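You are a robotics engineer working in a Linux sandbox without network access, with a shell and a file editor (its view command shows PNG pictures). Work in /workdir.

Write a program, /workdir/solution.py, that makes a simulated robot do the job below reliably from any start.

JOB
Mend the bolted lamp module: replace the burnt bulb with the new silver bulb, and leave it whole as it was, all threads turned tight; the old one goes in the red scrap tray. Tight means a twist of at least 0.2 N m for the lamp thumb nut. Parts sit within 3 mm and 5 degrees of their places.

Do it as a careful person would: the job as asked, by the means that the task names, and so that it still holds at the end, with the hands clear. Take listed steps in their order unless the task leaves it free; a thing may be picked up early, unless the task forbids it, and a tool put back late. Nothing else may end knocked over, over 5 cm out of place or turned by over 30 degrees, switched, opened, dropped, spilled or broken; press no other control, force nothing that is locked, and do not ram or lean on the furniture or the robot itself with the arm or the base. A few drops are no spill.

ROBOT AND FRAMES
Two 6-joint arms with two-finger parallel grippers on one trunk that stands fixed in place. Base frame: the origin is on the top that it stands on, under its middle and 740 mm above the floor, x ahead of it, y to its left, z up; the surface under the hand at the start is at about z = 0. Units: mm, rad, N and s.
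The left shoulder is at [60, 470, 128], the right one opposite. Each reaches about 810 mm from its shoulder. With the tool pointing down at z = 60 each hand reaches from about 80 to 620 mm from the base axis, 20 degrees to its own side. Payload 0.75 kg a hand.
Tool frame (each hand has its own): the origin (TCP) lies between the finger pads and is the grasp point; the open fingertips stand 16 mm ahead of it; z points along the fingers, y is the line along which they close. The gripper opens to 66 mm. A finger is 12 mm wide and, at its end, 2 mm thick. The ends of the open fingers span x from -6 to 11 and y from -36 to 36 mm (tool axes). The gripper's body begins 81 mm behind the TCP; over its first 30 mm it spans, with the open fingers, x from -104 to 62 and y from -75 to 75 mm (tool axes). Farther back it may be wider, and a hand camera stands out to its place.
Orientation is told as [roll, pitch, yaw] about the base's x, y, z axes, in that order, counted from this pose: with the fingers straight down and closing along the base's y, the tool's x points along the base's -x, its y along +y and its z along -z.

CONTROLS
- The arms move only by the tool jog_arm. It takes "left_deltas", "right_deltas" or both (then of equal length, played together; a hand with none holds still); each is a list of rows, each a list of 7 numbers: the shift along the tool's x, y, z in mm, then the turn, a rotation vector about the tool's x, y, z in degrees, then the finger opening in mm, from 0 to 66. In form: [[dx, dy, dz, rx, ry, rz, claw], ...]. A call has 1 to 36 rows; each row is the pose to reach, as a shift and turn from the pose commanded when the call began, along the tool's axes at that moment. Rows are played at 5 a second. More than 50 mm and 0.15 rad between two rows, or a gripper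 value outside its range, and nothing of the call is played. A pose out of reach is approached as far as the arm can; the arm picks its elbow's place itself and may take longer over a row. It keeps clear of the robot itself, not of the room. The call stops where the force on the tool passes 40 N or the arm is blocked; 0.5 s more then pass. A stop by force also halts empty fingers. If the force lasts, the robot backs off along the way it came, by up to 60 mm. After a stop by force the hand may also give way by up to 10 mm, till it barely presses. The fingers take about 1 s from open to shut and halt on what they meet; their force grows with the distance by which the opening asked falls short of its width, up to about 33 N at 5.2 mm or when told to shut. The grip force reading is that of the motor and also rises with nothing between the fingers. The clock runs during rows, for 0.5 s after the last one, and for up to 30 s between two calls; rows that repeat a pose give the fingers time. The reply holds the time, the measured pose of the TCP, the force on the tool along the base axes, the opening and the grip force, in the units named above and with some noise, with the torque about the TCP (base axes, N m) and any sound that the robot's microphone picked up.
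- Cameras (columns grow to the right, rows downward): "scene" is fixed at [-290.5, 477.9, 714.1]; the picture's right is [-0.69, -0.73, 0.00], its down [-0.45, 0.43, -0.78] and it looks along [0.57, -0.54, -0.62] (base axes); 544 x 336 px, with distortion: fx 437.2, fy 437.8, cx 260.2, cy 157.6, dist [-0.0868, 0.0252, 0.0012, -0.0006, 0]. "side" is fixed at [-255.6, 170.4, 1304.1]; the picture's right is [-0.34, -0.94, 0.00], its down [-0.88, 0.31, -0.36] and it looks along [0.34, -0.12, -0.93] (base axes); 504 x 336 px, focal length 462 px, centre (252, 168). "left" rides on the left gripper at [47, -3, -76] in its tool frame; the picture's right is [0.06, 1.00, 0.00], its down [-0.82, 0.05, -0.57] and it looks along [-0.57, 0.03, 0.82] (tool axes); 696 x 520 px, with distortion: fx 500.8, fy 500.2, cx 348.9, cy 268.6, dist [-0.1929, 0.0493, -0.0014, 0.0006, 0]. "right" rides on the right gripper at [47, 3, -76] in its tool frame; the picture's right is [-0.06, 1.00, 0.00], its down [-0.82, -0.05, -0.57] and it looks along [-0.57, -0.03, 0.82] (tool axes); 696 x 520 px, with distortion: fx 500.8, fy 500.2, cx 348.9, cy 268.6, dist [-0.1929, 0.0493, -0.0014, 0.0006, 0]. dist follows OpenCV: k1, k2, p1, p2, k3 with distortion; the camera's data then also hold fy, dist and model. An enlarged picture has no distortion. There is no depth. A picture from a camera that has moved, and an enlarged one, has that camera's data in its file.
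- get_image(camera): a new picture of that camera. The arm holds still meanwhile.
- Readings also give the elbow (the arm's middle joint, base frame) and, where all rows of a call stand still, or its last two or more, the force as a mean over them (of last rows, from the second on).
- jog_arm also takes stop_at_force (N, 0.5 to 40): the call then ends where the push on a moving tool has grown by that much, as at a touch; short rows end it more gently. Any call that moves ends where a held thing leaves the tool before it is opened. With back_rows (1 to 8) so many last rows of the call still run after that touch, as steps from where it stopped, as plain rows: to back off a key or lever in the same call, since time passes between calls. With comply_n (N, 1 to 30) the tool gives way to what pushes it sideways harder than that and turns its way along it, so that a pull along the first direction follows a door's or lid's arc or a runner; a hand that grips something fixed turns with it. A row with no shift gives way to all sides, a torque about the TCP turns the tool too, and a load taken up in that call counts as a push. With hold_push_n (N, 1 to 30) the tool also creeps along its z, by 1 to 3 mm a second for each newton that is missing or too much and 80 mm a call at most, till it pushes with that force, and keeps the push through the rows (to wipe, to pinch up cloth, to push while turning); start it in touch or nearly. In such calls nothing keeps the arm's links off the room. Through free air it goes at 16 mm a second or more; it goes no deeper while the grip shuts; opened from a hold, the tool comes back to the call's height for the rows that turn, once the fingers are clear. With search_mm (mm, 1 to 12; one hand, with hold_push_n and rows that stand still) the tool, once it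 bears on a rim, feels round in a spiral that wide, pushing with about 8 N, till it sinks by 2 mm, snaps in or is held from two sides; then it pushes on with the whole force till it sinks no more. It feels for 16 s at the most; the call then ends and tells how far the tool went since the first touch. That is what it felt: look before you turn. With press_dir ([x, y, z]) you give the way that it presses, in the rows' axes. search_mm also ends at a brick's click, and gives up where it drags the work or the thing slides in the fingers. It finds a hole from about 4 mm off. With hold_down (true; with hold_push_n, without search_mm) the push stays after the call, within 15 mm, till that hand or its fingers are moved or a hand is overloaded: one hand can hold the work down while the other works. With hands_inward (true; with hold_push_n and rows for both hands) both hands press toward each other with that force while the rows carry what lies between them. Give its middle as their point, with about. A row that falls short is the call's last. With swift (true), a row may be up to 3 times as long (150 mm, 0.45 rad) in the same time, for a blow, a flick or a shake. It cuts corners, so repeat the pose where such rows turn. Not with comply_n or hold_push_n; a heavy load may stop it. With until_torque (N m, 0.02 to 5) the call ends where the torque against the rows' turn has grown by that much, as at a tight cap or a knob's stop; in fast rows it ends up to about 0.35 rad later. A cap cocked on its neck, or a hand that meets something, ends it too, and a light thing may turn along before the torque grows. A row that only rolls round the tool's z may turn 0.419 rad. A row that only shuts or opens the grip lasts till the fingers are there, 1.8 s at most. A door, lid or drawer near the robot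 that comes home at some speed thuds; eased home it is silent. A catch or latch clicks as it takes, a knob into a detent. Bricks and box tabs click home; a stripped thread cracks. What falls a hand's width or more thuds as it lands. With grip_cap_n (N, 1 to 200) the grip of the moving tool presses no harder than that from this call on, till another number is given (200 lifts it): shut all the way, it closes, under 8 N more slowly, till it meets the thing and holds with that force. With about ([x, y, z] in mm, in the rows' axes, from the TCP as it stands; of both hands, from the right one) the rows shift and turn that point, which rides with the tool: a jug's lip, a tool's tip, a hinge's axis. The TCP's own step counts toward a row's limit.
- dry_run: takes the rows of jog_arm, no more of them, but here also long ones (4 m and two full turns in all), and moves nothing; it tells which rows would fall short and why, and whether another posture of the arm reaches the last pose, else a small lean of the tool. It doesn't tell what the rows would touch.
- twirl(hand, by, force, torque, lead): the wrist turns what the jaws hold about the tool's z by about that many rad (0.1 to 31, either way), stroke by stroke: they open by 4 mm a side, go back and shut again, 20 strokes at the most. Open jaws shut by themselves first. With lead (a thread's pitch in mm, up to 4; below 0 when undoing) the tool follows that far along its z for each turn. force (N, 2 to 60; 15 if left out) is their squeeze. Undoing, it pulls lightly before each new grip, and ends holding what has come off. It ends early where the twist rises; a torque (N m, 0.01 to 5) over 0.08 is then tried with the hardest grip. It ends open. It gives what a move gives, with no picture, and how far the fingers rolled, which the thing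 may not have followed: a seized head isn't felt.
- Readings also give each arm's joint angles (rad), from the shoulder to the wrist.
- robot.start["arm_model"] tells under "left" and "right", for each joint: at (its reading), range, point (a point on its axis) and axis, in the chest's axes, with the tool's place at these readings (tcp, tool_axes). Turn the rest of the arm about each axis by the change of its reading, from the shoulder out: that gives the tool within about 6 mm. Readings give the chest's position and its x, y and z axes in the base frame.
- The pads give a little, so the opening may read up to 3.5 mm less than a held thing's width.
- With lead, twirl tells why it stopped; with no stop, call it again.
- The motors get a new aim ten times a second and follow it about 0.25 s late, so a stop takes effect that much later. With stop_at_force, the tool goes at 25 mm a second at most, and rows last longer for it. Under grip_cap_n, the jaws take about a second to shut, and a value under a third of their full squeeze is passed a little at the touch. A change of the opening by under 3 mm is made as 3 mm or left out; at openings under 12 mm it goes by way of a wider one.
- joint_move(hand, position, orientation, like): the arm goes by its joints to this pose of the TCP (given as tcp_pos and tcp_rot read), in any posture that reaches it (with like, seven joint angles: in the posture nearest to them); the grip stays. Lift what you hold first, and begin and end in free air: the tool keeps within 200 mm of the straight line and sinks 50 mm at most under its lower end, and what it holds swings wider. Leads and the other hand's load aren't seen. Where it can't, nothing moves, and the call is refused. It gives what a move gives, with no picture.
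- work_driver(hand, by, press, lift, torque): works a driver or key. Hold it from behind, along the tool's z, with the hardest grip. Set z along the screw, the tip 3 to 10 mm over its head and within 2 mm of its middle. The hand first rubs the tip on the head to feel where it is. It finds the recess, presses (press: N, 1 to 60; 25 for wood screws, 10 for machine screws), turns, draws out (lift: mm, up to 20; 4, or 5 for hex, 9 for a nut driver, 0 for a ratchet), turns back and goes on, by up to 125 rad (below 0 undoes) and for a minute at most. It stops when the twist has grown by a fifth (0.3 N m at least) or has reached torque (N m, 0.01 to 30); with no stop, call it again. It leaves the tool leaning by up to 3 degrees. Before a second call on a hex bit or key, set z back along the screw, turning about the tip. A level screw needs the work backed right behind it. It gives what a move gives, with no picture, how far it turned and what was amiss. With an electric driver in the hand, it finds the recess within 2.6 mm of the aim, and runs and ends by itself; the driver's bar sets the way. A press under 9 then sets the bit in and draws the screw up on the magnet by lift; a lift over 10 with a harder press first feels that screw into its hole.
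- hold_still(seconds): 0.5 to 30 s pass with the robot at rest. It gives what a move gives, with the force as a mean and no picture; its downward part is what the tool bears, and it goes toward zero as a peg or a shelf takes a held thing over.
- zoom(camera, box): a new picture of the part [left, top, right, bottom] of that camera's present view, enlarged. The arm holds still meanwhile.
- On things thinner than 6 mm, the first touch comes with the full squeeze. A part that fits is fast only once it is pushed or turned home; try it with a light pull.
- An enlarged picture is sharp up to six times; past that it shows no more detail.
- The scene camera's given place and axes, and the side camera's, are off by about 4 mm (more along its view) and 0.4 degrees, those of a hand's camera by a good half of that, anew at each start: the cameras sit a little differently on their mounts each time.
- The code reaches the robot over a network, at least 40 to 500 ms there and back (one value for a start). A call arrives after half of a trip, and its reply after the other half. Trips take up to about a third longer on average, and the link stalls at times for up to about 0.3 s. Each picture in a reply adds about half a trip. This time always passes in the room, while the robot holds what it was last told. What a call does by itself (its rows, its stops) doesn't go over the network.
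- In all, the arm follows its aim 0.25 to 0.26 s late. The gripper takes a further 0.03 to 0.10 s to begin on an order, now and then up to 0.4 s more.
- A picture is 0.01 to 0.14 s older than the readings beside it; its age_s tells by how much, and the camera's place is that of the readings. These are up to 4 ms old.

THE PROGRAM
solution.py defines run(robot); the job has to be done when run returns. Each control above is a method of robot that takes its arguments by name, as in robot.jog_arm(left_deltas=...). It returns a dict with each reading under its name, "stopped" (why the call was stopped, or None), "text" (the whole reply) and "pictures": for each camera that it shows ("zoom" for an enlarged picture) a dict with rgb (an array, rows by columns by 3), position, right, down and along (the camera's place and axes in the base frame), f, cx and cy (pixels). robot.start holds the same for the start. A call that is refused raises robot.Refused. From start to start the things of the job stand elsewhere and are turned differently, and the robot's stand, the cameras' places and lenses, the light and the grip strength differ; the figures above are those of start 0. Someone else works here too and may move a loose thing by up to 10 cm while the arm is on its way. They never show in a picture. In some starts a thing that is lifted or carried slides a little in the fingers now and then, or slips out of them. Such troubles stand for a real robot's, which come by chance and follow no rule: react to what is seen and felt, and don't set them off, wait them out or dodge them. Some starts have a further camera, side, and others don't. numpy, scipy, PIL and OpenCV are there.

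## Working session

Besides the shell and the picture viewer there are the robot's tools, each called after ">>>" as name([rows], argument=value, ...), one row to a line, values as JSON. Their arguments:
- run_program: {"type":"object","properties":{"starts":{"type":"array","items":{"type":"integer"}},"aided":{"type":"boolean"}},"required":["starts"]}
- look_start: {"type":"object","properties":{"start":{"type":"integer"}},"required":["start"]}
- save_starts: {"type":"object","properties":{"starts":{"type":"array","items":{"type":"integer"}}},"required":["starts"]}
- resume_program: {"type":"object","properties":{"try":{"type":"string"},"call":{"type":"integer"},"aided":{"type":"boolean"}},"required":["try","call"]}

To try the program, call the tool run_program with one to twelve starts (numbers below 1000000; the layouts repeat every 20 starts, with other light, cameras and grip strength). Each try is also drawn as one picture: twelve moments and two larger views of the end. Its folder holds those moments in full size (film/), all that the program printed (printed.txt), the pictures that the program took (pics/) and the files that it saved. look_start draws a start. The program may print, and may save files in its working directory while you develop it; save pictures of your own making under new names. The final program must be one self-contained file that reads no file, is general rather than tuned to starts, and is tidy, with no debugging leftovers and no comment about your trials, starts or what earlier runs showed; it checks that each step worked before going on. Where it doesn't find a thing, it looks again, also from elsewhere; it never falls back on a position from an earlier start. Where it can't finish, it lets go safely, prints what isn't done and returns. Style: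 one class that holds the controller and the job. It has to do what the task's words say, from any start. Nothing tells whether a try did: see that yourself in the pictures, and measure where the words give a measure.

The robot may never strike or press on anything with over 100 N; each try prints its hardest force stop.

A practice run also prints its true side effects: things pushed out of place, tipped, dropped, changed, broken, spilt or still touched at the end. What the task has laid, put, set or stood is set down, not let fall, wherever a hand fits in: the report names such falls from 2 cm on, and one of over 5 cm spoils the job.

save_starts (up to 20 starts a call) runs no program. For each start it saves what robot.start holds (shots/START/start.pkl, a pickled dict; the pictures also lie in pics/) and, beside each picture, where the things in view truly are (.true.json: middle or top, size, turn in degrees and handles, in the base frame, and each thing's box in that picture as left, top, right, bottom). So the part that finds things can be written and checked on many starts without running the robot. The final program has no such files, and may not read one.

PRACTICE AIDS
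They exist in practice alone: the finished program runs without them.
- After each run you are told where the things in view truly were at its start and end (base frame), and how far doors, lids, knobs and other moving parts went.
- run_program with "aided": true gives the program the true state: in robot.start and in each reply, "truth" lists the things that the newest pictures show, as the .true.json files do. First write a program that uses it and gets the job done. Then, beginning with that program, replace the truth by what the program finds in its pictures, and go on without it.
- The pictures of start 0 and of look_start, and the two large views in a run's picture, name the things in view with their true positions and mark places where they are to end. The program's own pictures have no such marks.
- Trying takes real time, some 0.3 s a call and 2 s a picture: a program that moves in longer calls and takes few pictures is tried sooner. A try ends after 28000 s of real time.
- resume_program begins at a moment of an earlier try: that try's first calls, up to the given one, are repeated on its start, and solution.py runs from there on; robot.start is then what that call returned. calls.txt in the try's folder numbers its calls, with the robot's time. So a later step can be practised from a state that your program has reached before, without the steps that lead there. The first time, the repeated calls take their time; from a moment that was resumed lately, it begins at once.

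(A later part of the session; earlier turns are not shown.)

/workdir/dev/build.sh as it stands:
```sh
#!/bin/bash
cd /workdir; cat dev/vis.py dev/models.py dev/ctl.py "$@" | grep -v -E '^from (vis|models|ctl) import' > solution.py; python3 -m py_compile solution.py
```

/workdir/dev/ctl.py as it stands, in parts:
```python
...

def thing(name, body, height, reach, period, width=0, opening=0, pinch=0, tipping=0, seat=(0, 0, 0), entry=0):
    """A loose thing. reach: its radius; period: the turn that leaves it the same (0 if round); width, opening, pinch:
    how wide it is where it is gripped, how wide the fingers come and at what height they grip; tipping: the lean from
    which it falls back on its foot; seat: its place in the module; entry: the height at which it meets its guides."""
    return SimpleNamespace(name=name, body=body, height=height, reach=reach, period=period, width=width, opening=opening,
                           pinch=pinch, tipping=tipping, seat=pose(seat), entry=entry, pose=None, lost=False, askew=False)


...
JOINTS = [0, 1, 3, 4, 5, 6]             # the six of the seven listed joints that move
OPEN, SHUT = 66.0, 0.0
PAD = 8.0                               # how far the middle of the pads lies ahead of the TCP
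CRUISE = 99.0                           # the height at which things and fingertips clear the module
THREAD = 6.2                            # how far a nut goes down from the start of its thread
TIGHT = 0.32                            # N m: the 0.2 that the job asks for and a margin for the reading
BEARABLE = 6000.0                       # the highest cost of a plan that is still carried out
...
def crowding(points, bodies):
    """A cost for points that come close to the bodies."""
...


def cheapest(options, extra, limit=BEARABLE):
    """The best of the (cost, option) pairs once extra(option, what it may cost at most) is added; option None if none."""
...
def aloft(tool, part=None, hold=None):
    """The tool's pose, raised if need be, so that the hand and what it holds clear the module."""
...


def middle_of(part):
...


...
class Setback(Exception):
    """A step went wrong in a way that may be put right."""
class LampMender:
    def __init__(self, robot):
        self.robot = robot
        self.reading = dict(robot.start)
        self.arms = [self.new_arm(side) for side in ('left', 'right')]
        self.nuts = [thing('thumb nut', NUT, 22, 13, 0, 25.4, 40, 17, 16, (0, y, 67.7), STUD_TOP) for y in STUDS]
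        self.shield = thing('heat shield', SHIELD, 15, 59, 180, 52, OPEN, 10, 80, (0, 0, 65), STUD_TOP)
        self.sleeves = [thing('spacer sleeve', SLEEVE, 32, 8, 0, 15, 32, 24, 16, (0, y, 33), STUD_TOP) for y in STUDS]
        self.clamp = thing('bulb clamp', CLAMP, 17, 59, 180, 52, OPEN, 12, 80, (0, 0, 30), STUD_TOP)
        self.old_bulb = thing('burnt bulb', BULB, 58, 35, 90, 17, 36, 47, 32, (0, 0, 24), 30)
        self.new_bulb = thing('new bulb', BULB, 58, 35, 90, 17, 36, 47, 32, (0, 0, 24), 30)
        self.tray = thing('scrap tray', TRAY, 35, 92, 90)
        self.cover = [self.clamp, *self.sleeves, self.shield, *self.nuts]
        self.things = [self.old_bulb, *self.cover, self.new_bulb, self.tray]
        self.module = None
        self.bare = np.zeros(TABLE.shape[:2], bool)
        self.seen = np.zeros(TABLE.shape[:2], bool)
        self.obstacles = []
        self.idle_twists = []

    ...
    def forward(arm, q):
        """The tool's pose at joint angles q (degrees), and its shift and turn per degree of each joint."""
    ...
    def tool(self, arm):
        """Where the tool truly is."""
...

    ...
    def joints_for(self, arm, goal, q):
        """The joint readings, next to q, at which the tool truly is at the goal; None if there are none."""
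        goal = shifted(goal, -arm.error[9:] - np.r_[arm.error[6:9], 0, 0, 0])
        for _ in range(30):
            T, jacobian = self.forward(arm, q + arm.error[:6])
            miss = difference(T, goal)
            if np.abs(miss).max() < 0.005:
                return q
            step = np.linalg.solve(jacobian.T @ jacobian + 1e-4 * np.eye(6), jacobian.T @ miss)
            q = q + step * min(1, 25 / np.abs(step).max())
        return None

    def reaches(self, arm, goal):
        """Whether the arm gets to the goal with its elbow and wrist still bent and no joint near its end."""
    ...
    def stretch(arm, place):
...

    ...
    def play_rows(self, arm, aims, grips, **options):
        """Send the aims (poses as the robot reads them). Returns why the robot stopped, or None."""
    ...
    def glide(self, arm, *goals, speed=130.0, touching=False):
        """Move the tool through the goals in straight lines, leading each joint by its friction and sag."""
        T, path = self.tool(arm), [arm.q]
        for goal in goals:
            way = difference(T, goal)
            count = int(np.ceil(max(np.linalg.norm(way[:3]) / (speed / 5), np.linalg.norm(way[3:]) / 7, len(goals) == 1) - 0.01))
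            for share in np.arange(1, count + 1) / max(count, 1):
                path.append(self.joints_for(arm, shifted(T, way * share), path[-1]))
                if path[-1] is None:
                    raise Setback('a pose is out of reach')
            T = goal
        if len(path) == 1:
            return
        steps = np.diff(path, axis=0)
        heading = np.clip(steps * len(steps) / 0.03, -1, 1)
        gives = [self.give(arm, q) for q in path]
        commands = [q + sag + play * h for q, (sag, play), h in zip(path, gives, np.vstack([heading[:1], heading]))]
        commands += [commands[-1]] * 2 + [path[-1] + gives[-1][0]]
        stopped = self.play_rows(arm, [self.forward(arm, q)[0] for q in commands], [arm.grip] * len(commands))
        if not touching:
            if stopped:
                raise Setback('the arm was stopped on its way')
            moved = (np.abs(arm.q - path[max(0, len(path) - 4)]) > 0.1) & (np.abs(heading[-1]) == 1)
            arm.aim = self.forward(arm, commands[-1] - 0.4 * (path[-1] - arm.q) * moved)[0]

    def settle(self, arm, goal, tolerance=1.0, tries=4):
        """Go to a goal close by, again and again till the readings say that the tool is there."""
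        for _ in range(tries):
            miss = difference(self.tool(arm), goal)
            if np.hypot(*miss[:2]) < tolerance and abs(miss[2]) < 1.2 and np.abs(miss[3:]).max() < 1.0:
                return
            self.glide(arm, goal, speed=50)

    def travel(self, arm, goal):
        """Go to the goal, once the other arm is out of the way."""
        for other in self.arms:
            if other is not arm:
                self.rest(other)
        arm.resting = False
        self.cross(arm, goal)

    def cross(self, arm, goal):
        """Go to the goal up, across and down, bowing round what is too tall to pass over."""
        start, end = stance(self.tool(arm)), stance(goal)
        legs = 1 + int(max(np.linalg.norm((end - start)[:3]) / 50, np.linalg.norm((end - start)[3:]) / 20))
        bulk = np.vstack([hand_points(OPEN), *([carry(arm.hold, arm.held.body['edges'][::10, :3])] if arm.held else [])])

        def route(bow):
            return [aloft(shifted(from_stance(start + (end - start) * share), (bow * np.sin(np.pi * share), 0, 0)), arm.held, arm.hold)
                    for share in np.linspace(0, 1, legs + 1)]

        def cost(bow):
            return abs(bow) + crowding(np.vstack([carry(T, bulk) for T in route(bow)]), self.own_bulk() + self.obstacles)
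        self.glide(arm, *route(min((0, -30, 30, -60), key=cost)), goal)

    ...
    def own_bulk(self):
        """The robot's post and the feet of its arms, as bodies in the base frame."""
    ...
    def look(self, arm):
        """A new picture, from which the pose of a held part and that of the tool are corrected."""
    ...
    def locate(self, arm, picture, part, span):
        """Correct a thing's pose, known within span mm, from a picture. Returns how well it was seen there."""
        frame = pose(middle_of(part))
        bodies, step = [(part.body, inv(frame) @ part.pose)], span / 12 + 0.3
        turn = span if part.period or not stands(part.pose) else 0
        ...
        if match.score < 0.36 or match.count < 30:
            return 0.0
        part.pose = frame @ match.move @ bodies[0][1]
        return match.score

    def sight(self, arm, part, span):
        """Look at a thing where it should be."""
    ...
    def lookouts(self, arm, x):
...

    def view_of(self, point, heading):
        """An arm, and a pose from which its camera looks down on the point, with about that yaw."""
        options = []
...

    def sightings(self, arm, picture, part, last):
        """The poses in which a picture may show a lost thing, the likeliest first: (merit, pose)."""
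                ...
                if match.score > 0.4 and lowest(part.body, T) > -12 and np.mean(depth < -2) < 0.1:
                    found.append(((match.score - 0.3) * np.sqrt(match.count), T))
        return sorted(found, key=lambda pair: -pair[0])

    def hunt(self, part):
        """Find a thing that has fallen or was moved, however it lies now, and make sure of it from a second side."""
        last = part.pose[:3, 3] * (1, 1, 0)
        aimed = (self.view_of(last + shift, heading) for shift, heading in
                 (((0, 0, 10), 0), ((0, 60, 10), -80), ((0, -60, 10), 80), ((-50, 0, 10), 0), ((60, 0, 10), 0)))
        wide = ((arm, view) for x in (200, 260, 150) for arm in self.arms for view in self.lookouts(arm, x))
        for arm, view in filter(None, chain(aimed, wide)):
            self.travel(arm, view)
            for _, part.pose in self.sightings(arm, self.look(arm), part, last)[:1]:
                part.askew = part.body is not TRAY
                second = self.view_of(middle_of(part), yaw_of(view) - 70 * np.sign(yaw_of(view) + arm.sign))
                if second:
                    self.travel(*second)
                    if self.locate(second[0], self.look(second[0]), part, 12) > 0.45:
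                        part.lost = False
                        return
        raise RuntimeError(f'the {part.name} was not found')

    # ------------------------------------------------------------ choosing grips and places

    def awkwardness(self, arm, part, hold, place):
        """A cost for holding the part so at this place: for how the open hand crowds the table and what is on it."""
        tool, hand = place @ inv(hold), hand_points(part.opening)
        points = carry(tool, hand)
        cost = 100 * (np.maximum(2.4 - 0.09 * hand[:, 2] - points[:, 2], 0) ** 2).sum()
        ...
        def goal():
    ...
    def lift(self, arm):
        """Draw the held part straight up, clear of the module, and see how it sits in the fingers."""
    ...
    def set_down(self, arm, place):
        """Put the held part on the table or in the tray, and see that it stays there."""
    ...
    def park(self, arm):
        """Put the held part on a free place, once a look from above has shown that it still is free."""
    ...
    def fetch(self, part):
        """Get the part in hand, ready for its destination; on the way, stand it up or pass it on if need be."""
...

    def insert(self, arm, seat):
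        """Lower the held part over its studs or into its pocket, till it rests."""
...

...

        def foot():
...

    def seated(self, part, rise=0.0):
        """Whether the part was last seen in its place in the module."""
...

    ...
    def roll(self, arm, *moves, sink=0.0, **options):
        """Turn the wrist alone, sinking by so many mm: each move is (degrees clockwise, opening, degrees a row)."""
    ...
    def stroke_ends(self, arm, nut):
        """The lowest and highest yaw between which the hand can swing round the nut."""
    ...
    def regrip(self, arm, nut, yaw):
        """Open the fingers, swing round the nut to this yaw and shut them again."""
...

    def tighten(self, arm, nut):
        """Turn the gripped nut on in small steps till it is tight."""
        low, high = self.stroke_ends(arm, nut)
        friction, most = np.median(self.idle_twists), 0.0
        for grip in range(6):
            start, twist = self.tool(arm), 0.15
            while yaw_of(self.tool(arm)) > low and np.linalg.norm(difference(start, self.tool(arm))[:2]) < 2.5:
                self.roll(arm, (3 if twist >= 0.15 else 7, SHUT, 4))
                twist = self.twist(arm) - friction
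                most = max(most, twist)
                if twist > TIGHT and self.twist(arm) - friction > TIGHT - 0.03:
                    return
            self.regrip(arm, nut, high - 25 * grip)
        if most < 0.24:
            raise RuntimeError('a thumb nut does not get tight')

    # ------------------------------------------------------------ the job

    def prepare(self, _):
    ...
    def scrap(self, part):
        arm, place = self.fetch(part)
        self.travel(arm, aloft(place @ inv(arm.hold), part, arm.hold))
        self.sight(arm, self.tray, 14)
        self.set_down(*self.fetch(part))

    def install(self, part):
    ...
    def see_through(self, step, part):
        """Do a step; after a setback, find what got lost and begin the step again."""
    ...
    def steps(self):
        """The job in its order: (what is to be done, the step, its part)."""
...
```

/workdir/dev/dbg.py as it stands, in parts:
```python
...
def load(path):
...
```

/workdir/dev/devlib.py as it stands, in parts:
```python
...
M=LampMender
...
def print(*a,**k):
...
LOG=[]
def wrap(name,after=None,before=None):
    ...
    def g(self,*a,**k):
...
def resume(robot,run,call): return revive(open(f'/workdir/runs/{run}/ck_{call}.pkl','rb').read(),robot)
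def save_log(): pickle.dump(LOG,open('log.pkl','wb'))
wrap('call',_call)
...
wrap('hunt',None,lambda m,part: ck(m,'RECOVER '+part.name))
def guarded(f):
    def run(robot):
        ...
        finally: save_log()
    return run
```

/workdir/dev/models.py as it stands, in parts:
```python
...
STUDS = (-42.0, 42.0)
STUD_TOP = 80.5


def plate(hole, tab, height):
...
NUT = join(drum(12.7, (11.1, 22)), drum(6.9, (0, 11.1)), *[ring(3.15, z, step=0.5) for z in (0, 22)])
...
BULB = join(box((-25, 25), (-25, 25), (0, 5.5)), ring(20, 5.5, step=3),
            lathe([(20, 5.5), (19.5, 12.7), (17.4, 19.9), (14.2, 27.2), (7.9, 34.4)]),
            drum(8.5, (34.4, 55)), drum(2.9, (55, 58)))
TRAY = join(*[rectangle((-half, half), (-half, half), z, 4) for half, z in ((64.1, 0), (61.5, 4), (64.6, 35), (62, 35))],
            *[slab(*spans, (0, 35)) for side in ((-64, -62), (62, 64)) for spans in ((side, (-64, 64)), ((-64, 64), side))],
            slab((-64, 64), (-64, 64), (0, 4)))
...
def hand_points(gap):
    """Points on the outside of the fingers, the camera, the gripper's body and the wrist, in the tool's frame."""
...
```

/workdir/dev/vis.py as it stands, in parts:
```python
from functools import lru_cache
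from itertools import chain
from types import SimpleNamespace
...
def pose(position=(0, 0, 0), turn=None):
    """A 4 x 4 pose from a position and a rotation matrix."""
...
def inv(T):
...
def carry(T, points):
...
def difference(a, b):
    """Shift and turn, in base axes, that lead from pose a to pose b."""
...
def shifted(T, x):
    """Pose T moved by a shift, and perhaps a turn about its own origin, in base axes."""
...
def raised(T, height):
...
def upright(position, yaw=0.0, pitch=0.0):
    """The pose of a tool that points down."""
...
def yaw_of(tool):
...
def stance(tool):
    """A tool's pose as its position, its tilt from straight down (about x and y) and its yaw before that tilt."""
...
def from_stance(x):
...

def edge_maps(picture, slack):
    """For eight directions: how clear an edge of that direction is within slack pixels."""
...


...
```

```bash
cd /workdir && python3 - <<'E'
c=open('dev/ctl.py').read()
def rep(a,b):
    global c
    assert c.count(a)==1,(c.count(a),a)
    c=c.replace(a,b)
rep("np.linalg.norm(way[3:]) / 7,","np.linalg.norm(way[3:]) / 6,")
rep("np.linalg.norm((end - start)[3:]) / 20))","np.linalg.norm((end - start)[3:]) / 17))")
# gates
rep("seat=(0, 0, 0), entry=0):","seat=(0, 0, 0), ledges=()):")
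rep("entry: the height at which it meets its guides.","ledges: the heights at which it may catch on its way in.")
rep("entry=entry,","ledges=ledges,")
rep("(0, y, 67.7), STUD_TOP)","(0, y, 67.7), STUD_LEDGES[:1])")
c=c.replace("(0, 0, 65), STUD_TOP)","(0, 0, 65), STUD_LEDGES)").replace("(0, y, 33), STUD_TOP)","(0, y, 33), STUD_LEDGES)").replace("(0, 0, 30), STUD_TOP)","(0, 0, 30), STUD_LEDGES)").replace("(0, 0, 24), 30)","(0, 0, 24), (30,))")
a=c.index("    def insert(self"); b=c.index("    def seated(")
c=c[:a]+'''    def foot(self, arm):
        """The height of the held part."""
        return (self.tool(arm) @ arm.hold)[2, 3]

    def pass_ledge(self, arm, seat, ledge):
        """Centre the held part over a ledge and feel past it, trying a little to each side if it catches."""
        def at(height):
            return shifted(seat, (*offset, height - seat[2, 3])) @ inv(arm.hold)
        for offset in ((0, 0), (0, 0), (0.7, 0), (-0.7, 0), (0, 0.7), (0, -0.7)):
            self.glide(arm, at(ledge + 2.5), speed=40, touching=True)
            self.look(arm)
            self.settle(arm, at(ledge + 2), 0.45, 6)
            self.glide(arm, at(ledge - 4.5), speed=12, touching=True)
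            if self.foot(arm) < ledge - 2.2:
                return True
        return False

    def insert(self, arm, seat):
        """Lower the held part over its studs or into its pocket, till it rests."""
        part = arm.held
        rest = raised(seat, THREAD * (part.body is NUT))
        for _ in range(3):
            self.travel(arm, raised(seat, CRUISE + 4 - seat[2, 3]) @ inv(arm.hold))
            self.look(arm)
            self.glide(arm, raised(seat, STUD_TOP + 6 - seat[2, 3]) @ inv(arm.hold), speed=40)
            if all(self.pass_ledge(arm, seat, ledge) for ledge in part.ledges):
                self.glide(arm, raised(rest, -1) @ inv(arm.hold), speed=25, touching=True)
                self.look(arm)
                if self.foot(arm) < rest[2, 3] + 2:
                    return
            self.lift(arm)
        self.park(arm)
        raise Setback(f'the {part.name} does not go into its place')

'''+c[b:]
# tighten
a=c.index("    def tighten(self"); b=c.index("    # ------------------------------------------------------------ the job")
c=c[:a]+'''    def tighten(self, arm, nut):
        """Turn the gripped nut on in small steps till it is tight, or as tight as the fingers can get it."""
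        low, high = self.stroke_ends(arm, nut)
        friction, most = np.median(self.idle_twists), 0.0
        for grip in range(8):
            start, twist = self.tool(arm), 0.15
            while yaw_of(self.tool(arm)) > low and np.linalg.norm(difference(start, self.tool(arm))[:2]) < 2.5:
                self.roll(arm, (3 if twist >= 0.15 else 7, SHUT, 4))
                before, twist = twist, self.twist(arm) - friction
                most = max(most, (before + twist) / 2)
                if most > TIGHT:
                    return
            if grip >= 2 and most > TIGHT - 0.06:
                return
            self.regrip(arm, nut, high - 17 * grip)
        raise RuntimeError('a thumb nut does not get tight')

'''+c[b:]
# views
a=c.index("    def view_of(self"); b=c.index("    def sightings(")
c=c[:a]+'''    def view_of(self, point, heading, arms):
        """One of the arms, and a pose with about that yaw from which it sees the point, beside what it may hold."""
        options = []
        for arm in arms:
            for aim in ((-95, 0, 270), (95, 0, 270)) if arm.held else ((0, 0, 240),):
                for yaw, pitch in product(range(-120, 121, 20), (20, 5, -10, -25)):
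                    turn = upright((0, 0, 0), yaw, pitch)
                    view = aloft(shifted(turn, point - carry(turn @ arm.mount, aim)), arm.held, arm.hold)
                    cost = self.stretch(arm, view[:3, 3]) + 150 * arm.resting + 2 * abs(yaw - heading) - 4 * pitch
                    options.append((cost + 200 * bool(arm.held), (arm, view)))
        return cheapest(options, lambda option, _: np.inf if not self.reaches(*option) else crowding(
            carry(option[1], hand_points(OPEN)), self.own_bulk() + self.obstacles))[1]

'''+c[b:]
rep("""                    found.append(((match.score - 0.3) * np.sqrt(match.count), T))
        return sorted(found, key=lambda pair: -pair[0])
""","""                    found.append((merit_of(match), T))
        distinct = []
        for merit, T in sorted(found, key=lambda pair: -pair[0]):
            if all(np.linalg.norm((T - other)[:3] @ (0, 0, 15, 1)) + np.linalg.norm((T - other)[:3, 3]) > 8 for _, other in distinct):
                distinct.append((merit, T))
        return distinct[:6]
""")
a=c.index("    def hunt(self"); b=c.index("    # ------------------------------------------------------------ choosing")
c=c[:a]+'''    def hunt(self, part):
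        """Find a thing that has fallen or was moved, however it lies now, and make sure of it from a second side."""
        last, part.askew = part.pose[:3, 3] * (1, 1, 0), part.body is not TRAY
        aimed = (self.view_of(last + shift, heading, self.arms) for shift, heading in
                 (((0, 0, 10), 0), ((0, 60, 10), -80), ((0, -60, 10), 80), ((-50, 0, 10), 0), ((60, 0, 10), 0)))
        wide = ((arm, view) for x in (200, 260, 150) for arm in self.arms for view in self.lookouts(arm, x))
        for arm, view in filter(None, chain(aimed, wide)):
            self.travel(arm, view)
            sightings = self.sightings(arm, self.look(arm), part, last)
            second = sightings and self.view_of(sightings[0][1][:3, 3], yaw_of(view) - 70 * np.sign(yaw_of(view) + arm.sign), self.arms)
            if not second:
                continue
            self.travel(*second)
            picture, confirmed = self.look(second[0]), []
            for merit, part.pose in sightings:
                match = self.locate(second[0], picture, part, 12)
                if match and match.score > 0.48:
                    confirmed.append((merit + merit_of(match), part.pose))
            if confirmed:
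                part.pose, part.lost = max(confirmed, key=lambda pair: pair[0])[1], False
                return
        raise RuntimeError(f'the {part.name} was not found')

'''+c[b:]
rep("Returns how well it was seen there.","Returns the match if it was seen there.")
rep("""            return 0.0
        part.pose = frame @ match.move @ bodies[0][1]
        return match.score""","""            return None
        part.pose = frame @ match.move @ bodies[0][1]
        return match""")
rep("""        arm, place = self.fetch(part)
        self.travel(arm, aloft(place @ inv(arm.hold), part, arm.hold))
        self.sight(arm, self.tray, 14)
        self.set_down(*self.fetch(part))
""","""        arm, _ = self.fetch(part)
        arm, view = self.view_of(middle_of(self.tray), yaw_of(self.tool(arm)), [arm]) or self.view_of(middle_of(self.tray), 0, self.arms)
        self.travel(arm, view)
        self.sight(arm, self.tray, 14)
        self.set_down(*self.fetch(part))
""")
rep("TIGHT = 0.32 ","TIGHT = 0.31 ")
open('dev/ctl.py','w').write(c)
v=open('dev/vis.py').read()
v=v.replace("import chain","import chain, product").replace('''def edge_maps(picture''','''def merit_of(match):
    """How much a match speaks for the body being there."""
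    return (match.score - 0.3) * np.sqrt(match.count)


def edge_maps(picture''')
open('dev/vis.py','w').write(v)
m=open('dev/models.py').read()
m=m.replace("STUD_TOP = 80.5\n","STUD_TOP = 80.5\nSTUD_LEDGES = (STUD_TOP, 69.0)          # a stud's tip, and the shoulder under its thread\n")
open('dev/models.py','w').write(m)
d=open('dev/devlib.py').read()
d=d.replace("def guarded(f):","""JL=[]
def _gl_after(m,r,s,arm,*g,**k):
    q=m.joints_for(arm,g[-1],arm.q)
    if q is not None: JL.append(dict(side=arm.side,q0=s,want=q,got=arm.q.copy(),k=k,n=len(g),call=m.ncalls))
wrap('glide',_gl_after,lambda m,arm,*g,**k:arm.q.copy())
def guarded(f):""").replace("def save_log(): pickle.dump(LOG,open('log.pkl','wb'))","def save_log(): pickle.dump(LOG,open('log.pkl','wb')); pickle.dump(JL,open('jl.pkl','wb'))")
d=d.replace("""    return run
""","""    return run
def go_on(robot,run,call,name,part,last=None):
    m=resume(robot,run,call)
    for t in m.things:
        if not hasattr(t,'ledges'): t.ledges=(30,) if t.body is BULB else STUD_LEDGES[:1] if t.body is NUT else STUD_LEDGES
    st=m.steps(); k0=m.step_number
    for k in range(k0,last or len(st)):
        m.step_number=k; m.see_through(st[k][1],st[k][2])
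    print('DONE',m.reading['time'],m.ncalls)
    return m
""")
open('dev/devlib.py','w').write(d)
E
cat > dev/e18.py <<'E'
@guarded
def run(robot):
    go_on(robot,'022_start2',287,0,0,13)
E
dev/build.sh dev/devlib.py dev/e18.py; grep "== check" runs/022_start2/out.txt | sed -n 7,18p
```

```text
== checkpoint scrap burnt bulb call 243 t 539.2
== checkpoint install new bulb call 262 t 583.0
== checkpoint insert call 271 t 602.8
== checkpoint install bulb clamp call 287 t 632.8
== checkpoint insert call 295 t 649.6
== checkpoint install spacer sleeve call 323 t 703.5
== checkpoint insert call 333 t 723.0
== checkpoint install spacer sleeve call 364 t 780.9
== checkpoint insert call 372 t 797.7
== checkpoint install heat shield call 388 t 828.0
== checkpoint insert call 398 t 848.5
== checkpoint install thumb nut call 438 t 922.6
```

>>> resume_program(try="022_start2", call=287, aided=true)

```text
start 2: the program ran to its end; ended at 863 s after 118 calls; force stops 0; side effects: none; picture: runs/023_start2/film.png
truly, at the start (base frame, mm): new silver bulb middle [197.0, 258.0, 28.0], turned -145.0 degrees; bulb clamp middle [150.0, 100.0, 39.0], turned -90.0 degrees; heat shield middle [150.0, 100.0, 72.0], turned -90.0 degrees; lamp thumb nut middle [150.0, 142.0, 79.0], turned -90.0 degrees; lamp thumb nut middle [150.0, 58.0, 79.0], turned -90.0 degrees; burnt bulb middle [150.0, 100.0, 52.0], turned -90.0 degrees; red scrap tray top [170.0, -190.0, 4.0], turned -90.0 degrees; lamp module leaflet middle [387.0, 164.0, 133.0], turned -96.0 degrees; red scrap tray middle [170.0, -190.0, 18.0], turned -90.0 degrees
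truly, at the end (base frame, mm): new silver bulb middle [150.0, 100.0, 52.0], turned 180.0 degrees; bulb clamp middle [151.0, 100.0, 39.0], turned -90.0 degrees; heat shield middle [150.0, 99.0, 73.0], turned -90.0 degrees; lamp thumb nut middle [102.0, 241.0, 11.0], turned -35.0 degrees; lamp thumb nut middle [111.0, -34.0, 11.0], turned -36.0 degrees; burnt bulb middle [169.0, -189.0, 32.0], turned -120.0 degrees; red scrap tray top [170.0, -190.0, 4.0], turned -90.0 degrees; lamp module leaflet middle [387.0, 164.0, 133.0], turned -96.0 degrees; red scrap tray middle [170.0, -190.0, 18.0], turned -90.0 degrees
```

```bash
cd /workdir && grep -E "settle|touch|==" runs/023_start2/out.txt | sed 's/  */ /g' | cut -c1-110 | head -50; python3 - <<'E'
import pickle,numpy as np
np.set_printoptions(precision=2,suppress=True,linewidth=200,sign=' ',floatmode='fixed')
J=pickle.load(open('runs/023_start2/jl.pkl','rb'))
n=0
for j in J:
    if j['k'].get('speed')==50:
        n+=1
        if n<45: print(j['call'],'step',j['want']-j['q0'],'over',j['got']-j['want'])
E
```

```text
== checkpoint install bulb clamp call 287 t 632.8
 touch [-1.17 0.76 -0.69 0.27 0.03 -0.05] [0.4, -4.9, -0.7]
== checkpoint insert call 297 t 653.1
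 touch [-0.28 0.38 0.55 -0.13 0.13 -0.16] [-0.6, -1.0, -3.5]
 settle 0 [-0.26 0.32 0.07 -0.08 0.2 -0.17]
 touch [ 0.78 -0.6 1.18 -0.12 -0.03 -0.14] [0.3, -2.0, -1.0]
 touch [-0.9 0.12 0.93 0.13 0.05 -0.18] [-1.1, 4.2, -4.3]
 settle 6 [ 0.24 -0.78 0.19 -0.22 0.22 0.32]
 touch [ 0.57 0.35 -0.9 -0.16 -0.1 -0.05] [-0.6, 2.4, -1.7]
 touch [-0.65 0.36 -0.99 -0.01 -0. -0.06] [0.0, 1.2, -0.6]
== checkpoint install spacer sleeve call 317 t 692.4
 touch [ 0.49 0.47 -2.63 0.03 -0.06 0.25] [4.7, -11.4, 2.4]
== checkpoint insert call 325 t 708.5
 touch [ 1.22 -0.06 1.56 -0.2 -0.13 -0.07] [-0.8, 2.7, -4.2]
 settle 1 [ 0.24 0.16 -0.14 0.05 -0.02 -0.13]
 touch [-0.99 -0.53 -0.19 -0.24 -0.08 -0.01] [-1.0, 3.2, -3.3]
 touch [-0.65 -1.08 -0.47 0.02 -0.09 -0.03] [0.2, 3.5, -3.1]
 settle 1 [-0.18 0.35 -0.85 0.28 0.06 -0.13]
 touch [ 0.61 0.14 -3.87 0.31 -0.02 0.22] [-0.6, 5.2, -0.1]
 touch [-0.19 1.08 -1.83 0.06 0.06 0. ] [-0.2, -3.0, 0.8]
 settle 3 [ 0.28 -0.17 0.92 0.05 0.03 -0.02]
 touch [ 0.21 0.3 0.25 0.06 0.02 -0.04] [-1.5, 6.8, -4.3]
 touch [ 0.2 0.7 -0.8 0.1 0.08 0.02] [1.2, -2.9, 0.0]
== checkpoint install spacer sleeve call 347 t 749.0
 touch [ 0. 1.3 0.94 -0.31 -0.12 0.13] [3.7, -5.5, 1.1]
== checkpoint insert call 358 t 771.4
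 touch [-0.19 1. -0.4 0.14 -0.1 -0.11] [-0.8, -3.9, 0.6]
 settle 6 [-0.28 3. -2.32 0.51 0.16 -0.1 ]
 touch [ 0.59 -0.86 1.04 -0.09 -0.07 -0.11] [0.6, 4.0, -5.0]
 touch [ 0.12 -1.04 0.39 -0.09 0.13 0.02] [1.4, -6.1, 0.0]
 settle 1 [ 0.26 -0.23 0.07 0.05 -0.14 0.08]
 touch [ 0.4 -0.45 1.05 -0.2 -0.01 -0.01] [0.8, 1.0, -0.7]
 touch [ 0.08 -0.4 -0.92 -0.18 -0.28 0.2 ] [-2.6, 5.9, -0.5]
== checkpoint install heat shield call 379 t 810.7
 touch [-0.81 0.49 0.37 -0.09 0.2 -0.11] [4.6, -1.3, -0.8]
== checkpoint insert call 386 t 825.8
 touch [-0.31 -0.45 0.54 0.06 -0.07 0.14] [-1.3, 3.2, -4.3]
 settle 5 [ 0.2 -0.4 0.68 0.02 0.04 0.12]
 touch [-0.57 -0.21 -0.48 -0.01 -0.18 -0.34] [1.1, -2.6, -0.5]
 touch [-0.09 -0.13 -0.15 0.01 0.07 0.09] [-0.3, -0.8, -2.8]
 settle 0 [-0.07 -0.27 -0.55 -0.05 0.12 0.08]
 touch [ 0.49 -0.56 -0.36 0.01 -0.13 0.14] [1.0, -0.5, -1.9]
 touch [-0.04 1.25 -0.98 0. -0.06 -0.13] [0.2, 1.0, -0.3]
292 step [ 0.13 -0.05 -0.51 -0.10  0.48  0.65] over [-0.03 -0.44  0.39 -0.06 -0.32 -0.04]
293 step [ 0.03  0.44 -0.39  0.06  0.32  0.04] over [-0.03 -0.04  0.28  0.14 -0.11 -0.01]
294 step [ 0.03  0.04 -0.28 -0.14  0.11  0.01] over [-0.03  0.00  0.19  0.01 -0.11 -0.04]
306 step [ 0.05  0.04 -0.14  0.16  0.31 -0.20] over [ 0.13  0.00 -0.16 -0.02  0.01  0.06]
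307 step [-0.13 -0.00  0.16  0.02 -0.01 -0.06] over [ 0.04 -0.04  0.30  0.02 -0.27 -0.07]
308 step [-0.04  0.04 -0.31 -0.02  0.27  0.08] over [ 0.02  0.04 -0.23 -0.09  0.04  0.27]
309 step [-0.02 -0.04  0.22  0.09 -0.04 -0.27] over [ 0.03  0.04  0.15 -0.01 -0.40  0.27]
310 step [-0.03 -0.04 -0.15  0.01  0.40 -0.27] over [-0.20 -0.01 -0.12  0.03  0.19  0.08]
311 step [ 0.20  0.01  0.12 -0.03 -0.19 -0.08] over [ 0.15 -0.03  0.08 -0.29  0.11 -0.05]
322 step [-0.24 -0.60  0.42 -0.02 -0.03 -0.01] over [ 0.16  0.07 -0.12 -0.21  0.02  0.04]
331 step [-0.12 -0.15  0.02 -0.08 -0.11 -0.16] over [ 0.02 -0.02  0.00  0.03 -0.03  0.14]
335 step [ 0.14  0.21 -0.14 -0.10 -0.08  0.11] over [-0.01 -0.16  0.08  0.00 -0.20  0.11]
339 step [-0.06 -0.02  0.49  0.13 -0.43 -0.08] over [-0.13 -0.03  0.11  0.18 -0.05 -0.25]
340 step [ 0.13  0.03 -0.11 -0.18  0.05  0.25] over [-0.01 -0.02 -0.06  0.03  0.27 -0.06]
341 step [ 0.01  0.01  0.06 -0.03 -0.27  0.06] over [ 0.04 -0.02  0.21 -0.02 -0.25  0.07]
352 step [-0.16 -0.16 -0.11  0.07  0.20 -0.07] over [ 0.13  0.12 -0.19  0.02 -0.08 -0.12]
353 step [-0.13 -0.12  0.19 -0.02  0.08  0.12] over [ 0.03  0.08  0.04  0.14  0.17  0.02]
354 step [-0.03 -0.08 -0.04 -0.14 -0.17 -0.02] over [ 0.03  0.06 -0.31 -0.11  0.11  0.01]
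355 step [-0.03 -0.06  0.31  0.11 -0.11 -0.01] over [ 0.07  0.07  0.15  0.02 -0.10  0.06]
364 step [ 0.02 -0.05  0.25 -0.09 -0.13 -0.05] over [-0.03  0.04 -0.19  0.16  0.06 -0.20]
365 step [ 0.03 -0.04  0.19 -0.16 -0.06  0.20] over [-0.01  0.02 -0.03  0.18 -0.15 -0.19]
366 step [ 0.01 -0.02  0.03 -0.18  0.15  0.20] over [-0.02  0.01  0.02  0.09  0.14  0.33]
367 step [ 0.02 -0.01 -0.02 -0.09 -0.14 -0.33] over [ 0.08 -0.04 -0.06  0.17 -0.27  0.02]
368 step [-0.08  0.04  0.06 -0.18  0.27 -0.02] over [-0.13  0.04  0.22  0.20  0.08 -0.09]
369 step [ 0.14 -0.04 -0.22 -0.20 -0.08  0.09] over [ 0.09  0.03 -0.51 -0.03 -0.05  0.20]
373 step [-0.06  0.14 -0.17  0.18 -0.05 -0.13] over [-0.05 -0.05  0.08  0.16 -0.04 -0.20]
392 step [ 0.14  0.10 -0.15 -0.16  0.11  0.31] over [-0.22 -0.05  0.01  0.16 -0.03 -0.38]
393 step [ 0.22  0.05 -0.01 -0.16  0.03  0.38] over [-0.16  0.13 -0.18 -0.06  0.27 -0.29]
394 step [ 0.16 -0.13  0.18  0.06 -0.27  0.29] over [-0.23  0.06 -0.07  0.26 -0.34 -0.03]
395 step [ 0.23 -0.06  0.07 -0.26  0.34  0.03] over [-0.08  0.02 -0.09 -0.17  0.06  0.23]
396 step [ 0.08 -0.02  0.09  0.17 -0.06 -0.23] over [ 0.04 -0.04  0.20 -0.04 -0.18 -0.07]
```

```bash
cd /workdir && python3 - <<'E'
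c=open('dev/ctl.py').read()
a=c.index("    def settle(self"); b=c.index("    def travel(")
c=c[:a]+'''    def settle(self, arm, goal, tolerance=1.0, tries=4):
        """Edge up to a goal close by. A joint that is moved at all jerks, so each try moves as few as will do."""
        allowed = np.array([tolerance, tolerance, 1.2, 1.0, 1.0, 1.0])

        def outcome(joints):
            change = effect * joints @ np.linalg.lstsq(effect * joints, miss, rcond=None)[0]
            return ((change - miss) ** 2).sum() + ((effect * joints * JERK) ** 2).sum(), change
        for _ in range(tries):
            miss = difference(self.tool(arm), goal) / allowed
            if np.hypot(*miss[:2]) < 1 and np.abs(miss[2:]).max() < 1:
                return
            effect = self.forward(arm, arm.q + arm.error[:6])[1] / allowed[:, None]
            _, change = min((outcome(joints) for joints in product((0, 1), repeat=6) if any(joints)), key=lambda pair: pair[0])
            self.glide(arm, shifted(self.tool(arm), change * allowed), speed=50)

'''+c[b:]
c=c.replace("OPEN, SHUT = 66.0, 0.0\n","JERK = np.array([0.1, 0.08, 0.2, 0.15, 0.18, 0.18])     # degrees: how far each joint may miss a small step\nOPEN, SHUT = 66.0, 0.0\n")
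c=c.replace("self.settle(arm, at(ledge + 2), 0.45, 6)","self.settle(arm, at(ledge + 2), 0.45, 8)")
open('dev/ctl.py','w').write(c)
E
cat > dev/chaos.py <<'E'
RNG=np.random.default_rng(0); CHAOS=dict(p=0.5,done=set(),once=True)
_cross=M.cross
def cross(self,arm,goal):
    part=arm.held
    far=np.linalg.norm(goal[:2,3]-self.tool(arm)[:2,3])
    if part and far>60 and id(part) not in CHAOS['done'] and RNG.random()<CHAOS['p']:
        CHAOS['done'].add(id(part))
        a,b=stance(self.tool(arm)),stance(goal); u=RNG.uniform(0.1,0.9)
        _cross(self,arm,aloft(from_stance(a+(b-a)*u),part,arm.hold))
        d=(b-a)[:3]*(1,1,0); d=d/np.linalg.norm(d)
        arm.held=None
        self.play_rows(arm,[shifted(arm.aim,d*k*15) for k in (1,2,3)],[part.width+10]*3)
        part.pose=self.tool(arm)@arm.hold
        self.play_rows(arm,[arm.aim]*3,[0]*3)
        print('   !! CHAOS drop',part.name,part.pose[:3,3])
        self.miss(part)
    _cross(self,arm,goal)
M.cross=cross
E
cat > dev/e19.py <<'E'
@guarded
def run(robot):
    global RNG
    RNG=np.random.default_rng(int(abs(robot.start['left_tcp_pos'][0])*10))
    m=LampMender(robot)
    st=m.steps()
    for k in range(14):
        m.step_number=k; m.see_through(st[k][1],st[k][2])
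    print('DONE',m.reading['time'],m.ncalls)
E
dev/build.sh dev/devlib.py dev/chaos.py dev/e19.py
```

```text
(no output)
```

>>> run_program(starts=[12,18,4,11], aided=true)

```text
start 12: the program ran to its end; ended at 600 s after 278 calls; force stops 0; side effects: none; picture: runs/024_start12/film.png
truly, at the start (base frame, mm): new silver bulb middle [195.0, 403.0, 28.0], turned -165.0 degrees; bulb clamp middle [200.0, 150.0, 39.0], turned -90.0 degrees; heat shield middle [200.0, 150.0, 72.0], turned -90.0 degrees; lamp thumb nut middle [200.0, 192.0, 79.0], turned -90.0 degrees; lamp thumb nut middle [200.0, 108.0, 79.0], turned -90.0 degrees; burnt bulb middle [200.0, 150.0, 52.0], turned -90.0 degrees; red scrap tray top [220.0, -140.0, 4.0], turned -90.0 degrees; lamp module leaflet middle [399.0, 182.0, 133.0], turned -102.0 degrees; red scrap tray middle [220.0, -140.0, 18.0], turned -90.0 degrees
truly, at the end (base frame, mm): new silver bulb middle [195.0, 403.0, 28.0], turned -165.0 degrees; bulb clamp middle [200.0, 150.0, 39.0], turned -90.0 degrees; heat shield middle [98.0, 146.0, 8.0], turned -91.0 degrees; spacer sleeve middle [166.0, -57.0, 7.0], turned -53.0 degrees; lamp thumb nut middle [195.0, 299.0, 11.0], turned -175.0 degrees; lamp thumb nut middle [144.0, 1.0, 11.0], turned -41.0 degrees; burnt bulb middle [200.0, 150.0, 52.0], turned -90.0 degrees; red scrap tray top [220.0, -140.0, 4.0], turned -90.0 degrees; lamp module leaflet middle [399.0, 182.0, 133.0], turned -102.0 degrees; red scrap tray middle [220.0, -140.0, 18.0], turned -90.0 degrees
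EXC RuntimeError the spacer sleeve is not where it should be

start 18: the program ran to its end; ended at 431 s after 171 calls; force stops 0; side effects: none; picture: runs/024_start18/film.png
truly, at the start (base frame, mm): new silver bulb middle [231.0, 305.0, 28.0], turned -62.0 degrees; bulb clamp middle [250.0, 150.0, 39.0], turned -90.0 degrees; heat shield middle [250.0, 150.0, 72.0], turned -90.0 degrees; spacer sleeve middle [250.0, 192.0, 49.0], turned -90.0 degrees; lamp thumb nut middle [250.0, 192.0, 79.0], turned -90.0 degrees; lamp thumb nut middle [250.0, 108.0, 79.0], turned -90.0 degrees; burnt bulb middle [250.0, 150.0, 52.0], turned -90.0 degrees; red scrap tray top [270.0, -140.0, 4.0], turned -90.0 degrees; lamp module leaflet middle [537.0, 169.0, 133.0], turned -88.0 degrees; red scrap tray middle [270.0, -140.0, 18.0], turned -90.0 degrees
truly, at the end (base frame, mm): new silver bulb middle [231.0, 305.0, 28.0], turned -62.0 degrees; bulb clamp middle [250.0, 150.0, 39.0], turned -90.0 degrees; heat shield middle [250.0, 150.0, 73.0], turned -90.0 degrees; spacer sleeve middle [250.0, 192.0, 49.0], turned -90.0 degrees; lamp thumb nut middle [367.0, 191.0, 11.0], turned -170.0 degrees; lamp thumb nut middle [175.0, 127.0, 11.0], turned -139.0 degrees; burnt bulb middle [250.0, 150.0, 52.0], turned -90.0 degrees; red scrap tray top [270.0, -140.0, 4.0], turned -90.0 degrees; lamp module leaflet middle [537.0, 169.0, 133.0], turned -88.0 degrees; red scrap tray middle [270.0, -140.0, 18.0], turned -90.0 degrees
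EXC RuntimeError a pose is out of reach

start 4: the program ran to its end; ended at 488 s after 230 calls; force stops 0; side effects: none; picture: runs/024_start4/film.png
truly, at the start (base frame, mm): new silver bulb middle [159.0, 174.0, 28.0], turned 161.0 degrees; bulb clamp middle [150.0, 0.0, 39.0], turned -90.0 degrees; heat shield middle [150.0, 0.0, 72.0], turned -90.0 degrees; spacer sleeve middle [150.0, -42.0, 49.0], turned -90.0 degrees; lamp thumb nut middle [150.0, 42.0, 79.0], turned -90.0 degrees; lamp thumb nut middle [150.0, -42.0, 79.0], turned -90.0 degrees; burnt bulb middle [150.0, 0.0, 52.0], turned -90.0 degrees; red scrap tray top [170.0, -290.0, 4.0], turned -90.0 degrees; lamp module leaflet middle [446.0, 36.0, 133.0], turned -94.0 degrees; red scrap tray middle [170.0, -290.0, 18.0], turned -90.0 degrees
truly, at the end (base frame, mm): new silver bulb middle [153.0, 174.0, 28.0], turned 162.0 degrees; bulb clamp middle [150.0, 0.0, 39.0], turned -90.0 degrees; heat shield middle [150.0, 0.0, 73.0], turned -90.0 degrees; spacer sleeve middle [150.0, -42.0, 49.0], turned -90.0 degrees; lamp thumb nut middle [238.0, 133.0, 11.0], turned -137.0 degrees; lamp thumb nut middle [248.0, -84.0, 11.0], turned 82.0 degrees; burnt bulb middle [150.0, 0.0, 52.0], turned -90.0 degrees; red scrap tray top [170.0, -290.0, 4.0], turned -90.0 degrees; red scrap tray middle [170.0, -290.0, 18.0], turned -90.0 degrees; lamp module leaflet middle [446.0, 36.0, 133.0], turned -94.0 degrees
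EXC RuntimeError the thumb nut cannot be gripped where it lies

start 11: the program ran to its end; ended at 368 s after 160 calls; force stops 1, the hardest at 49 N; side effects: none; picture: runs/024_start11/film.png
truly, at the start (base frame, mm): new silver bulb middle [264.0, 127.0, 28.0], turned -150.0 degrees; bulb clamp middle [250.0, -50.0, 39.0], turned -90.0 degrees; heat shield middle [250.0, -50.0, 72.0], turned -90.0 degrees; spacer sleeve middle [250.0, -8.0, 49.0], turned -90.0 degrees; spacer sleeve middle [250.0, -92.0, 49.0], turned -90.0 degrees; lamp thumb nut middle [250.0, -8.0, 79.0], turned -90.0 degrees; lamp thumb nut middle [250.0, -92.0, 79.0], turned -90.0 degrees; burnt bulb middle [250.0, -50.0, 52.0], turned -90.0 degrees; red scrap tray top [270.0, -340.0, 4.0], turned -90.0 degrees; red scrap tray middle [270.0, -340.0, 18.0], turned -90.0 degrees; lamp module leaflet middle [509.0, -75.0, 133.0], turned -88.0 degrees
truly, at the end (base frame, mm): new silver bulb middle [264.0, 127.0, 28.0], turned -150.0 degrees; bulb clamp middle [250.0, -50.0, 39.0], turned -90.0 degrees; heat shield middle [250.0, -50.0, 73.0], turned -89.0 degrees; spacer sleeve middle [250.0, -8.0, 49.0], turned -90.0 degrees; spacer sleeve middle [250.0, -92.0, 49.0], turned -90.0 degrees; lamp thumb nut middle [250.0, -28.0, 80.0], turned 21.0 degrees; lamp thumb nut middle [250.0, -92.0, 79.0], turned -90.0 degrees; burnt bulb middle [250.0, -50.0, 52.0], turned -90.0 degrees; red scrap tray top [270.0, -340.0, 4.0], turned -90.0 degrees; lamp module leaflet middle [509.0, -75.0, 133.0], turned -88.0 degrees; red scrap tray middle [270.0, -340.0, 18.0], turned -90.0 degrees
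EXC RuntimeError the thumb nut cannot be gripped where it lies
```

```bash
cd /workdir && cat > dev/rc.sh <<'E'
#!/bin/bash
# the log of a run from its first drop on
awk '/CHAOS|left the tool|RECOVER/{f=1} f' /workdir/runs/$1/out.txt | grep -v -E "module [01]|twist|torque grew|plan 0.0|^ *File|^    [a-z^~]|checkpoint put|  touch|^ *[~^]+$" | sed 's/  */ /g; s/\[ /[/g' | cut -c1-${W:-180} | sed -n "${2:-1},${3:-30}p"
E
chmod +x dev/rc.sh; for s in 12 18; do echo "#### $s"; dev/rc.sh 024_start$s 1 26; done
```

```text
#### 12
 !! CHAOS drop thumb nut [174.04 30.67 104.11]
 !! SETBACK the thumb nut is not where it should be
== checkpoint RECOVER thumb nut call 170 t 349.2
 [22] sightings 2.4s 6.3 [185. 51. -2.] lean 1; 5.5 [193. 53. -6.] lean 19; 4.4 [171. 181. 35.] lean 101; 3.5 [150. 178. 28.] lean 78;
 [23] locate thumb nut True 0.85/133 [-0.65 -0.63 -0.58 0.02 0.77 -0. ] mine [184.4 50.6 8.8] yaw -0 lean 0.5 true [172.0, 51.0, 11.0] 49.0 0
 [23] locate thumb nut True 0.83/113 [-5.43 -8.01 0.68 -14.42 9.67 -4.37] mine [186.3 47.4 5.5] yaw -0 lean 15.1 true [172.0, 51.0, 11.0] 49.0 0
 [23] locate thumb nut False 0.00/0 [0. 0. 0. 0. 0. 0.] mine [159.9 180.3 33.4] yaw 4 lean 100.8 true [195.0, 299.0, 11.0] -175.0 0
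 [23] locate thumb nut False 0.00/0 [0. 0. 0. 0. 0. 0.] mine [160.5 178.2 30.7] yaw 3 lean 78.0 true [195.0, 299.0, 11.0] -175.0 0
 [23] locate thumb nut False 0.54/28 [0. 0. 0. 0. 0. 0.] mine [208.9 93. 22.8] yaw 157 lean 104.8 true [172.0, 51.0, 11.0] 49.0 0
 [23] locate thumb nut False 0.00/0 [0. 0. 0. 0. 0. 0.] mine [159.3 182. 36.1] yaw 4 lean 79.3 true [195.0, 299.0, 11.0] -175.0 0
 reach left thumb nut [184.43 50.51 22.76 0. -0. 75. ] pitch 0
 [24] locate thumb nut True 0.79/132 [-0.04 0.9 0.78 -0.13 -0.1 0.01] mine [184.3 51.5 9.5] yaw -0 lean 0.6 true [172.0, 51.0, 11.0] 49.0 0
 [25] locate thumb nut True 0.61/131 [-0.14 -0.44 1.37 -0.01 0.08 -0. ] mine [184.2 51.1 10.9] yaw -0 lean 0.6 true [172.0, 51.0, 11.0] 49.0 0
 [26] hold 0.53/99 wide 0.53/99 [-1.2 -0.02 0.14 0.02 0.06 0. ] mine [185.8 52.2 110.3] yaw 0 lean 0.4 true [173.0, 52.0, 111.0] 49.0 0
 free_place 0.2s [156. 0. 0. -0. -0. -90.]
 [27] hold 0.73/99 wide 0.73/99 [0.04 -0.03 -0.17 0.02 -0.07 0. ] mine [155.6 -0.4 109.7] yaw -90 lean 0.1 true [142.0, 0.0, 110.0] -41.0 0
 set_down [156. 0. 0.] lean 0 [155.21 0.24 24.79 0.06 0.1 -14.91]
 [28] hold 0.74/99 wide 0.73/99 [0.03 -0.01 -0.01 0.02 0.06 0. ] mine [156.8 1. 21.5] yaw -90 lean 0.3 true [143.0, 2.0, 22.0] -41.0 0
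 [29] locate thumb nut True 0.80/132 [0.29 -0.09 -0.51 -0.2 0.07 -0. ] mine [157. 0.4 10.5] yaw -90 lean 0.2 true [144.0, 1.0, 11.0] -41.0 0
 reach left heat shield [210.41 150.41 83. 0. -0. -88.92] pitch 0
 [30] locate heat shield True 0.78/421 [-0.23 -0.33 -0.49 -0.1 0.04 -0.1 ] mine [210.2 150.1 72. ] yaw 1 lean 0.1 true [200.0, 150.0, 73.0] -90.0 0
 [31] locate heat shield True 0.71/393 [-0. 0.06 0.19 -0.12 -0.06 0.01] mine [210.2 150.2 72.2] yaw 1 lean 0.2 true [200.0, 150.0, 73.0] -90.0 0
 [32] hold 0.69/427 wide 0.69/427 [0.17 0.05 -0.27 -0.06 -0.16 0.02] mine [211. 150.1 106.7] yaw 1 lean 0.2 true [201.0, 150.0, 107.0] -90.0 0
 free_place 0.4s [108. 144. 0. 0. 0. 0.]
 !! call 199 heard: thud
 !! CHAOS drop heat shield [123.37 142.17 97.28]
#### 18
 !! CHAOS drop thumb nut [212.89 32.39 101.79]
 !! SETBACK the thumb nut is not where it should be
== checkpoint RECOVER thumb nut call 167 t 418.9
 [22] sightings 0.8s 4.0 [249. 106. 28.] lean 106; 2.9 [257. 103. 40.] lean 108; 1.7 [203. 85. 29.] lean 39; 1.5 [281. 71. 40.] lean 91;
 [23] locate thumb nut False 0.00/0 [0. 0. 0. 0. 0. 0.] mine [248.5 94.9 25.1] yaw 179 lean 105.5 true [175.0, 127.0, 11.0] -139.0 63
 [23] locate thumb nut True 0.43/33 [11.19 6.1 5.84 -23.86 -0.59 -3.1 ] mine [267.7 97.7 46.6] yaw -74 lean 84.1 true [175.0, 127.0, 11.0] -139.0 63
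 [23] locate thumb nut True 0.50/115 [-1.28 9.43 -22.18 30.63 1.84 8.52] mine [201.8 84.2 10.2] yaw 24 lean 69.4 true [175.0, 127.0, 11.0] -139.0 63
 [23] locate thumb nut False 0.28/39 [0. 0. 0. 0. 0. 0.] mine [275.2 80.8 39.9] yaw -61 lean 91.2 true [175.0, 127.0, 11.0] -139.0 63
 [23] locate thumb nut False 0.24/172 [0. 0. 0. 0. 0. 0.] mine [204.3 76.4 27.2] yaw 118 lean 159.5 true [175.0, 127.0, 11.0] -139.0 63
 [23] locate thumb nut False 0.27/158 [0. 0. 0. 0. 0. 0.] mine [226.7 68.9 70. ] yaw -131 lean 106.2 true [175.0, 127.0, 11.0] -139.0 63
 plan 0.1s left
 reach left thumb nut [199.77 70.99 21.38 39.74 -9.4 -81.56] pitch 30
 !! SETBACK a pose is out of reach
 plan 0.1s left
 reach left thumb nut [199.77 70.99 21.38 39.74 -9.4 -81.56] pitch 30
 !! SETBACK a pose is out of reach
 plan 0.1s left
 reach left thumb nut [199.77 70.99 21.38 39.74 -9.4 -81.56] pitch 30
 !! SETBACK a pose is out of reach
 plan 0.1s left
 reach left thumb nut [199.77 70.99 21.38 39.74 -9.4 -81.56] pitch 30
 !! SETBACK a pose is out of reach
 plan 0.1s left
 reach left thumb nut [199.77 70.99 21.38 39.74 -9.4 -81.56] pitch 30
 !! SETBACK a pose is out of reach
 plan 0.1s left
```

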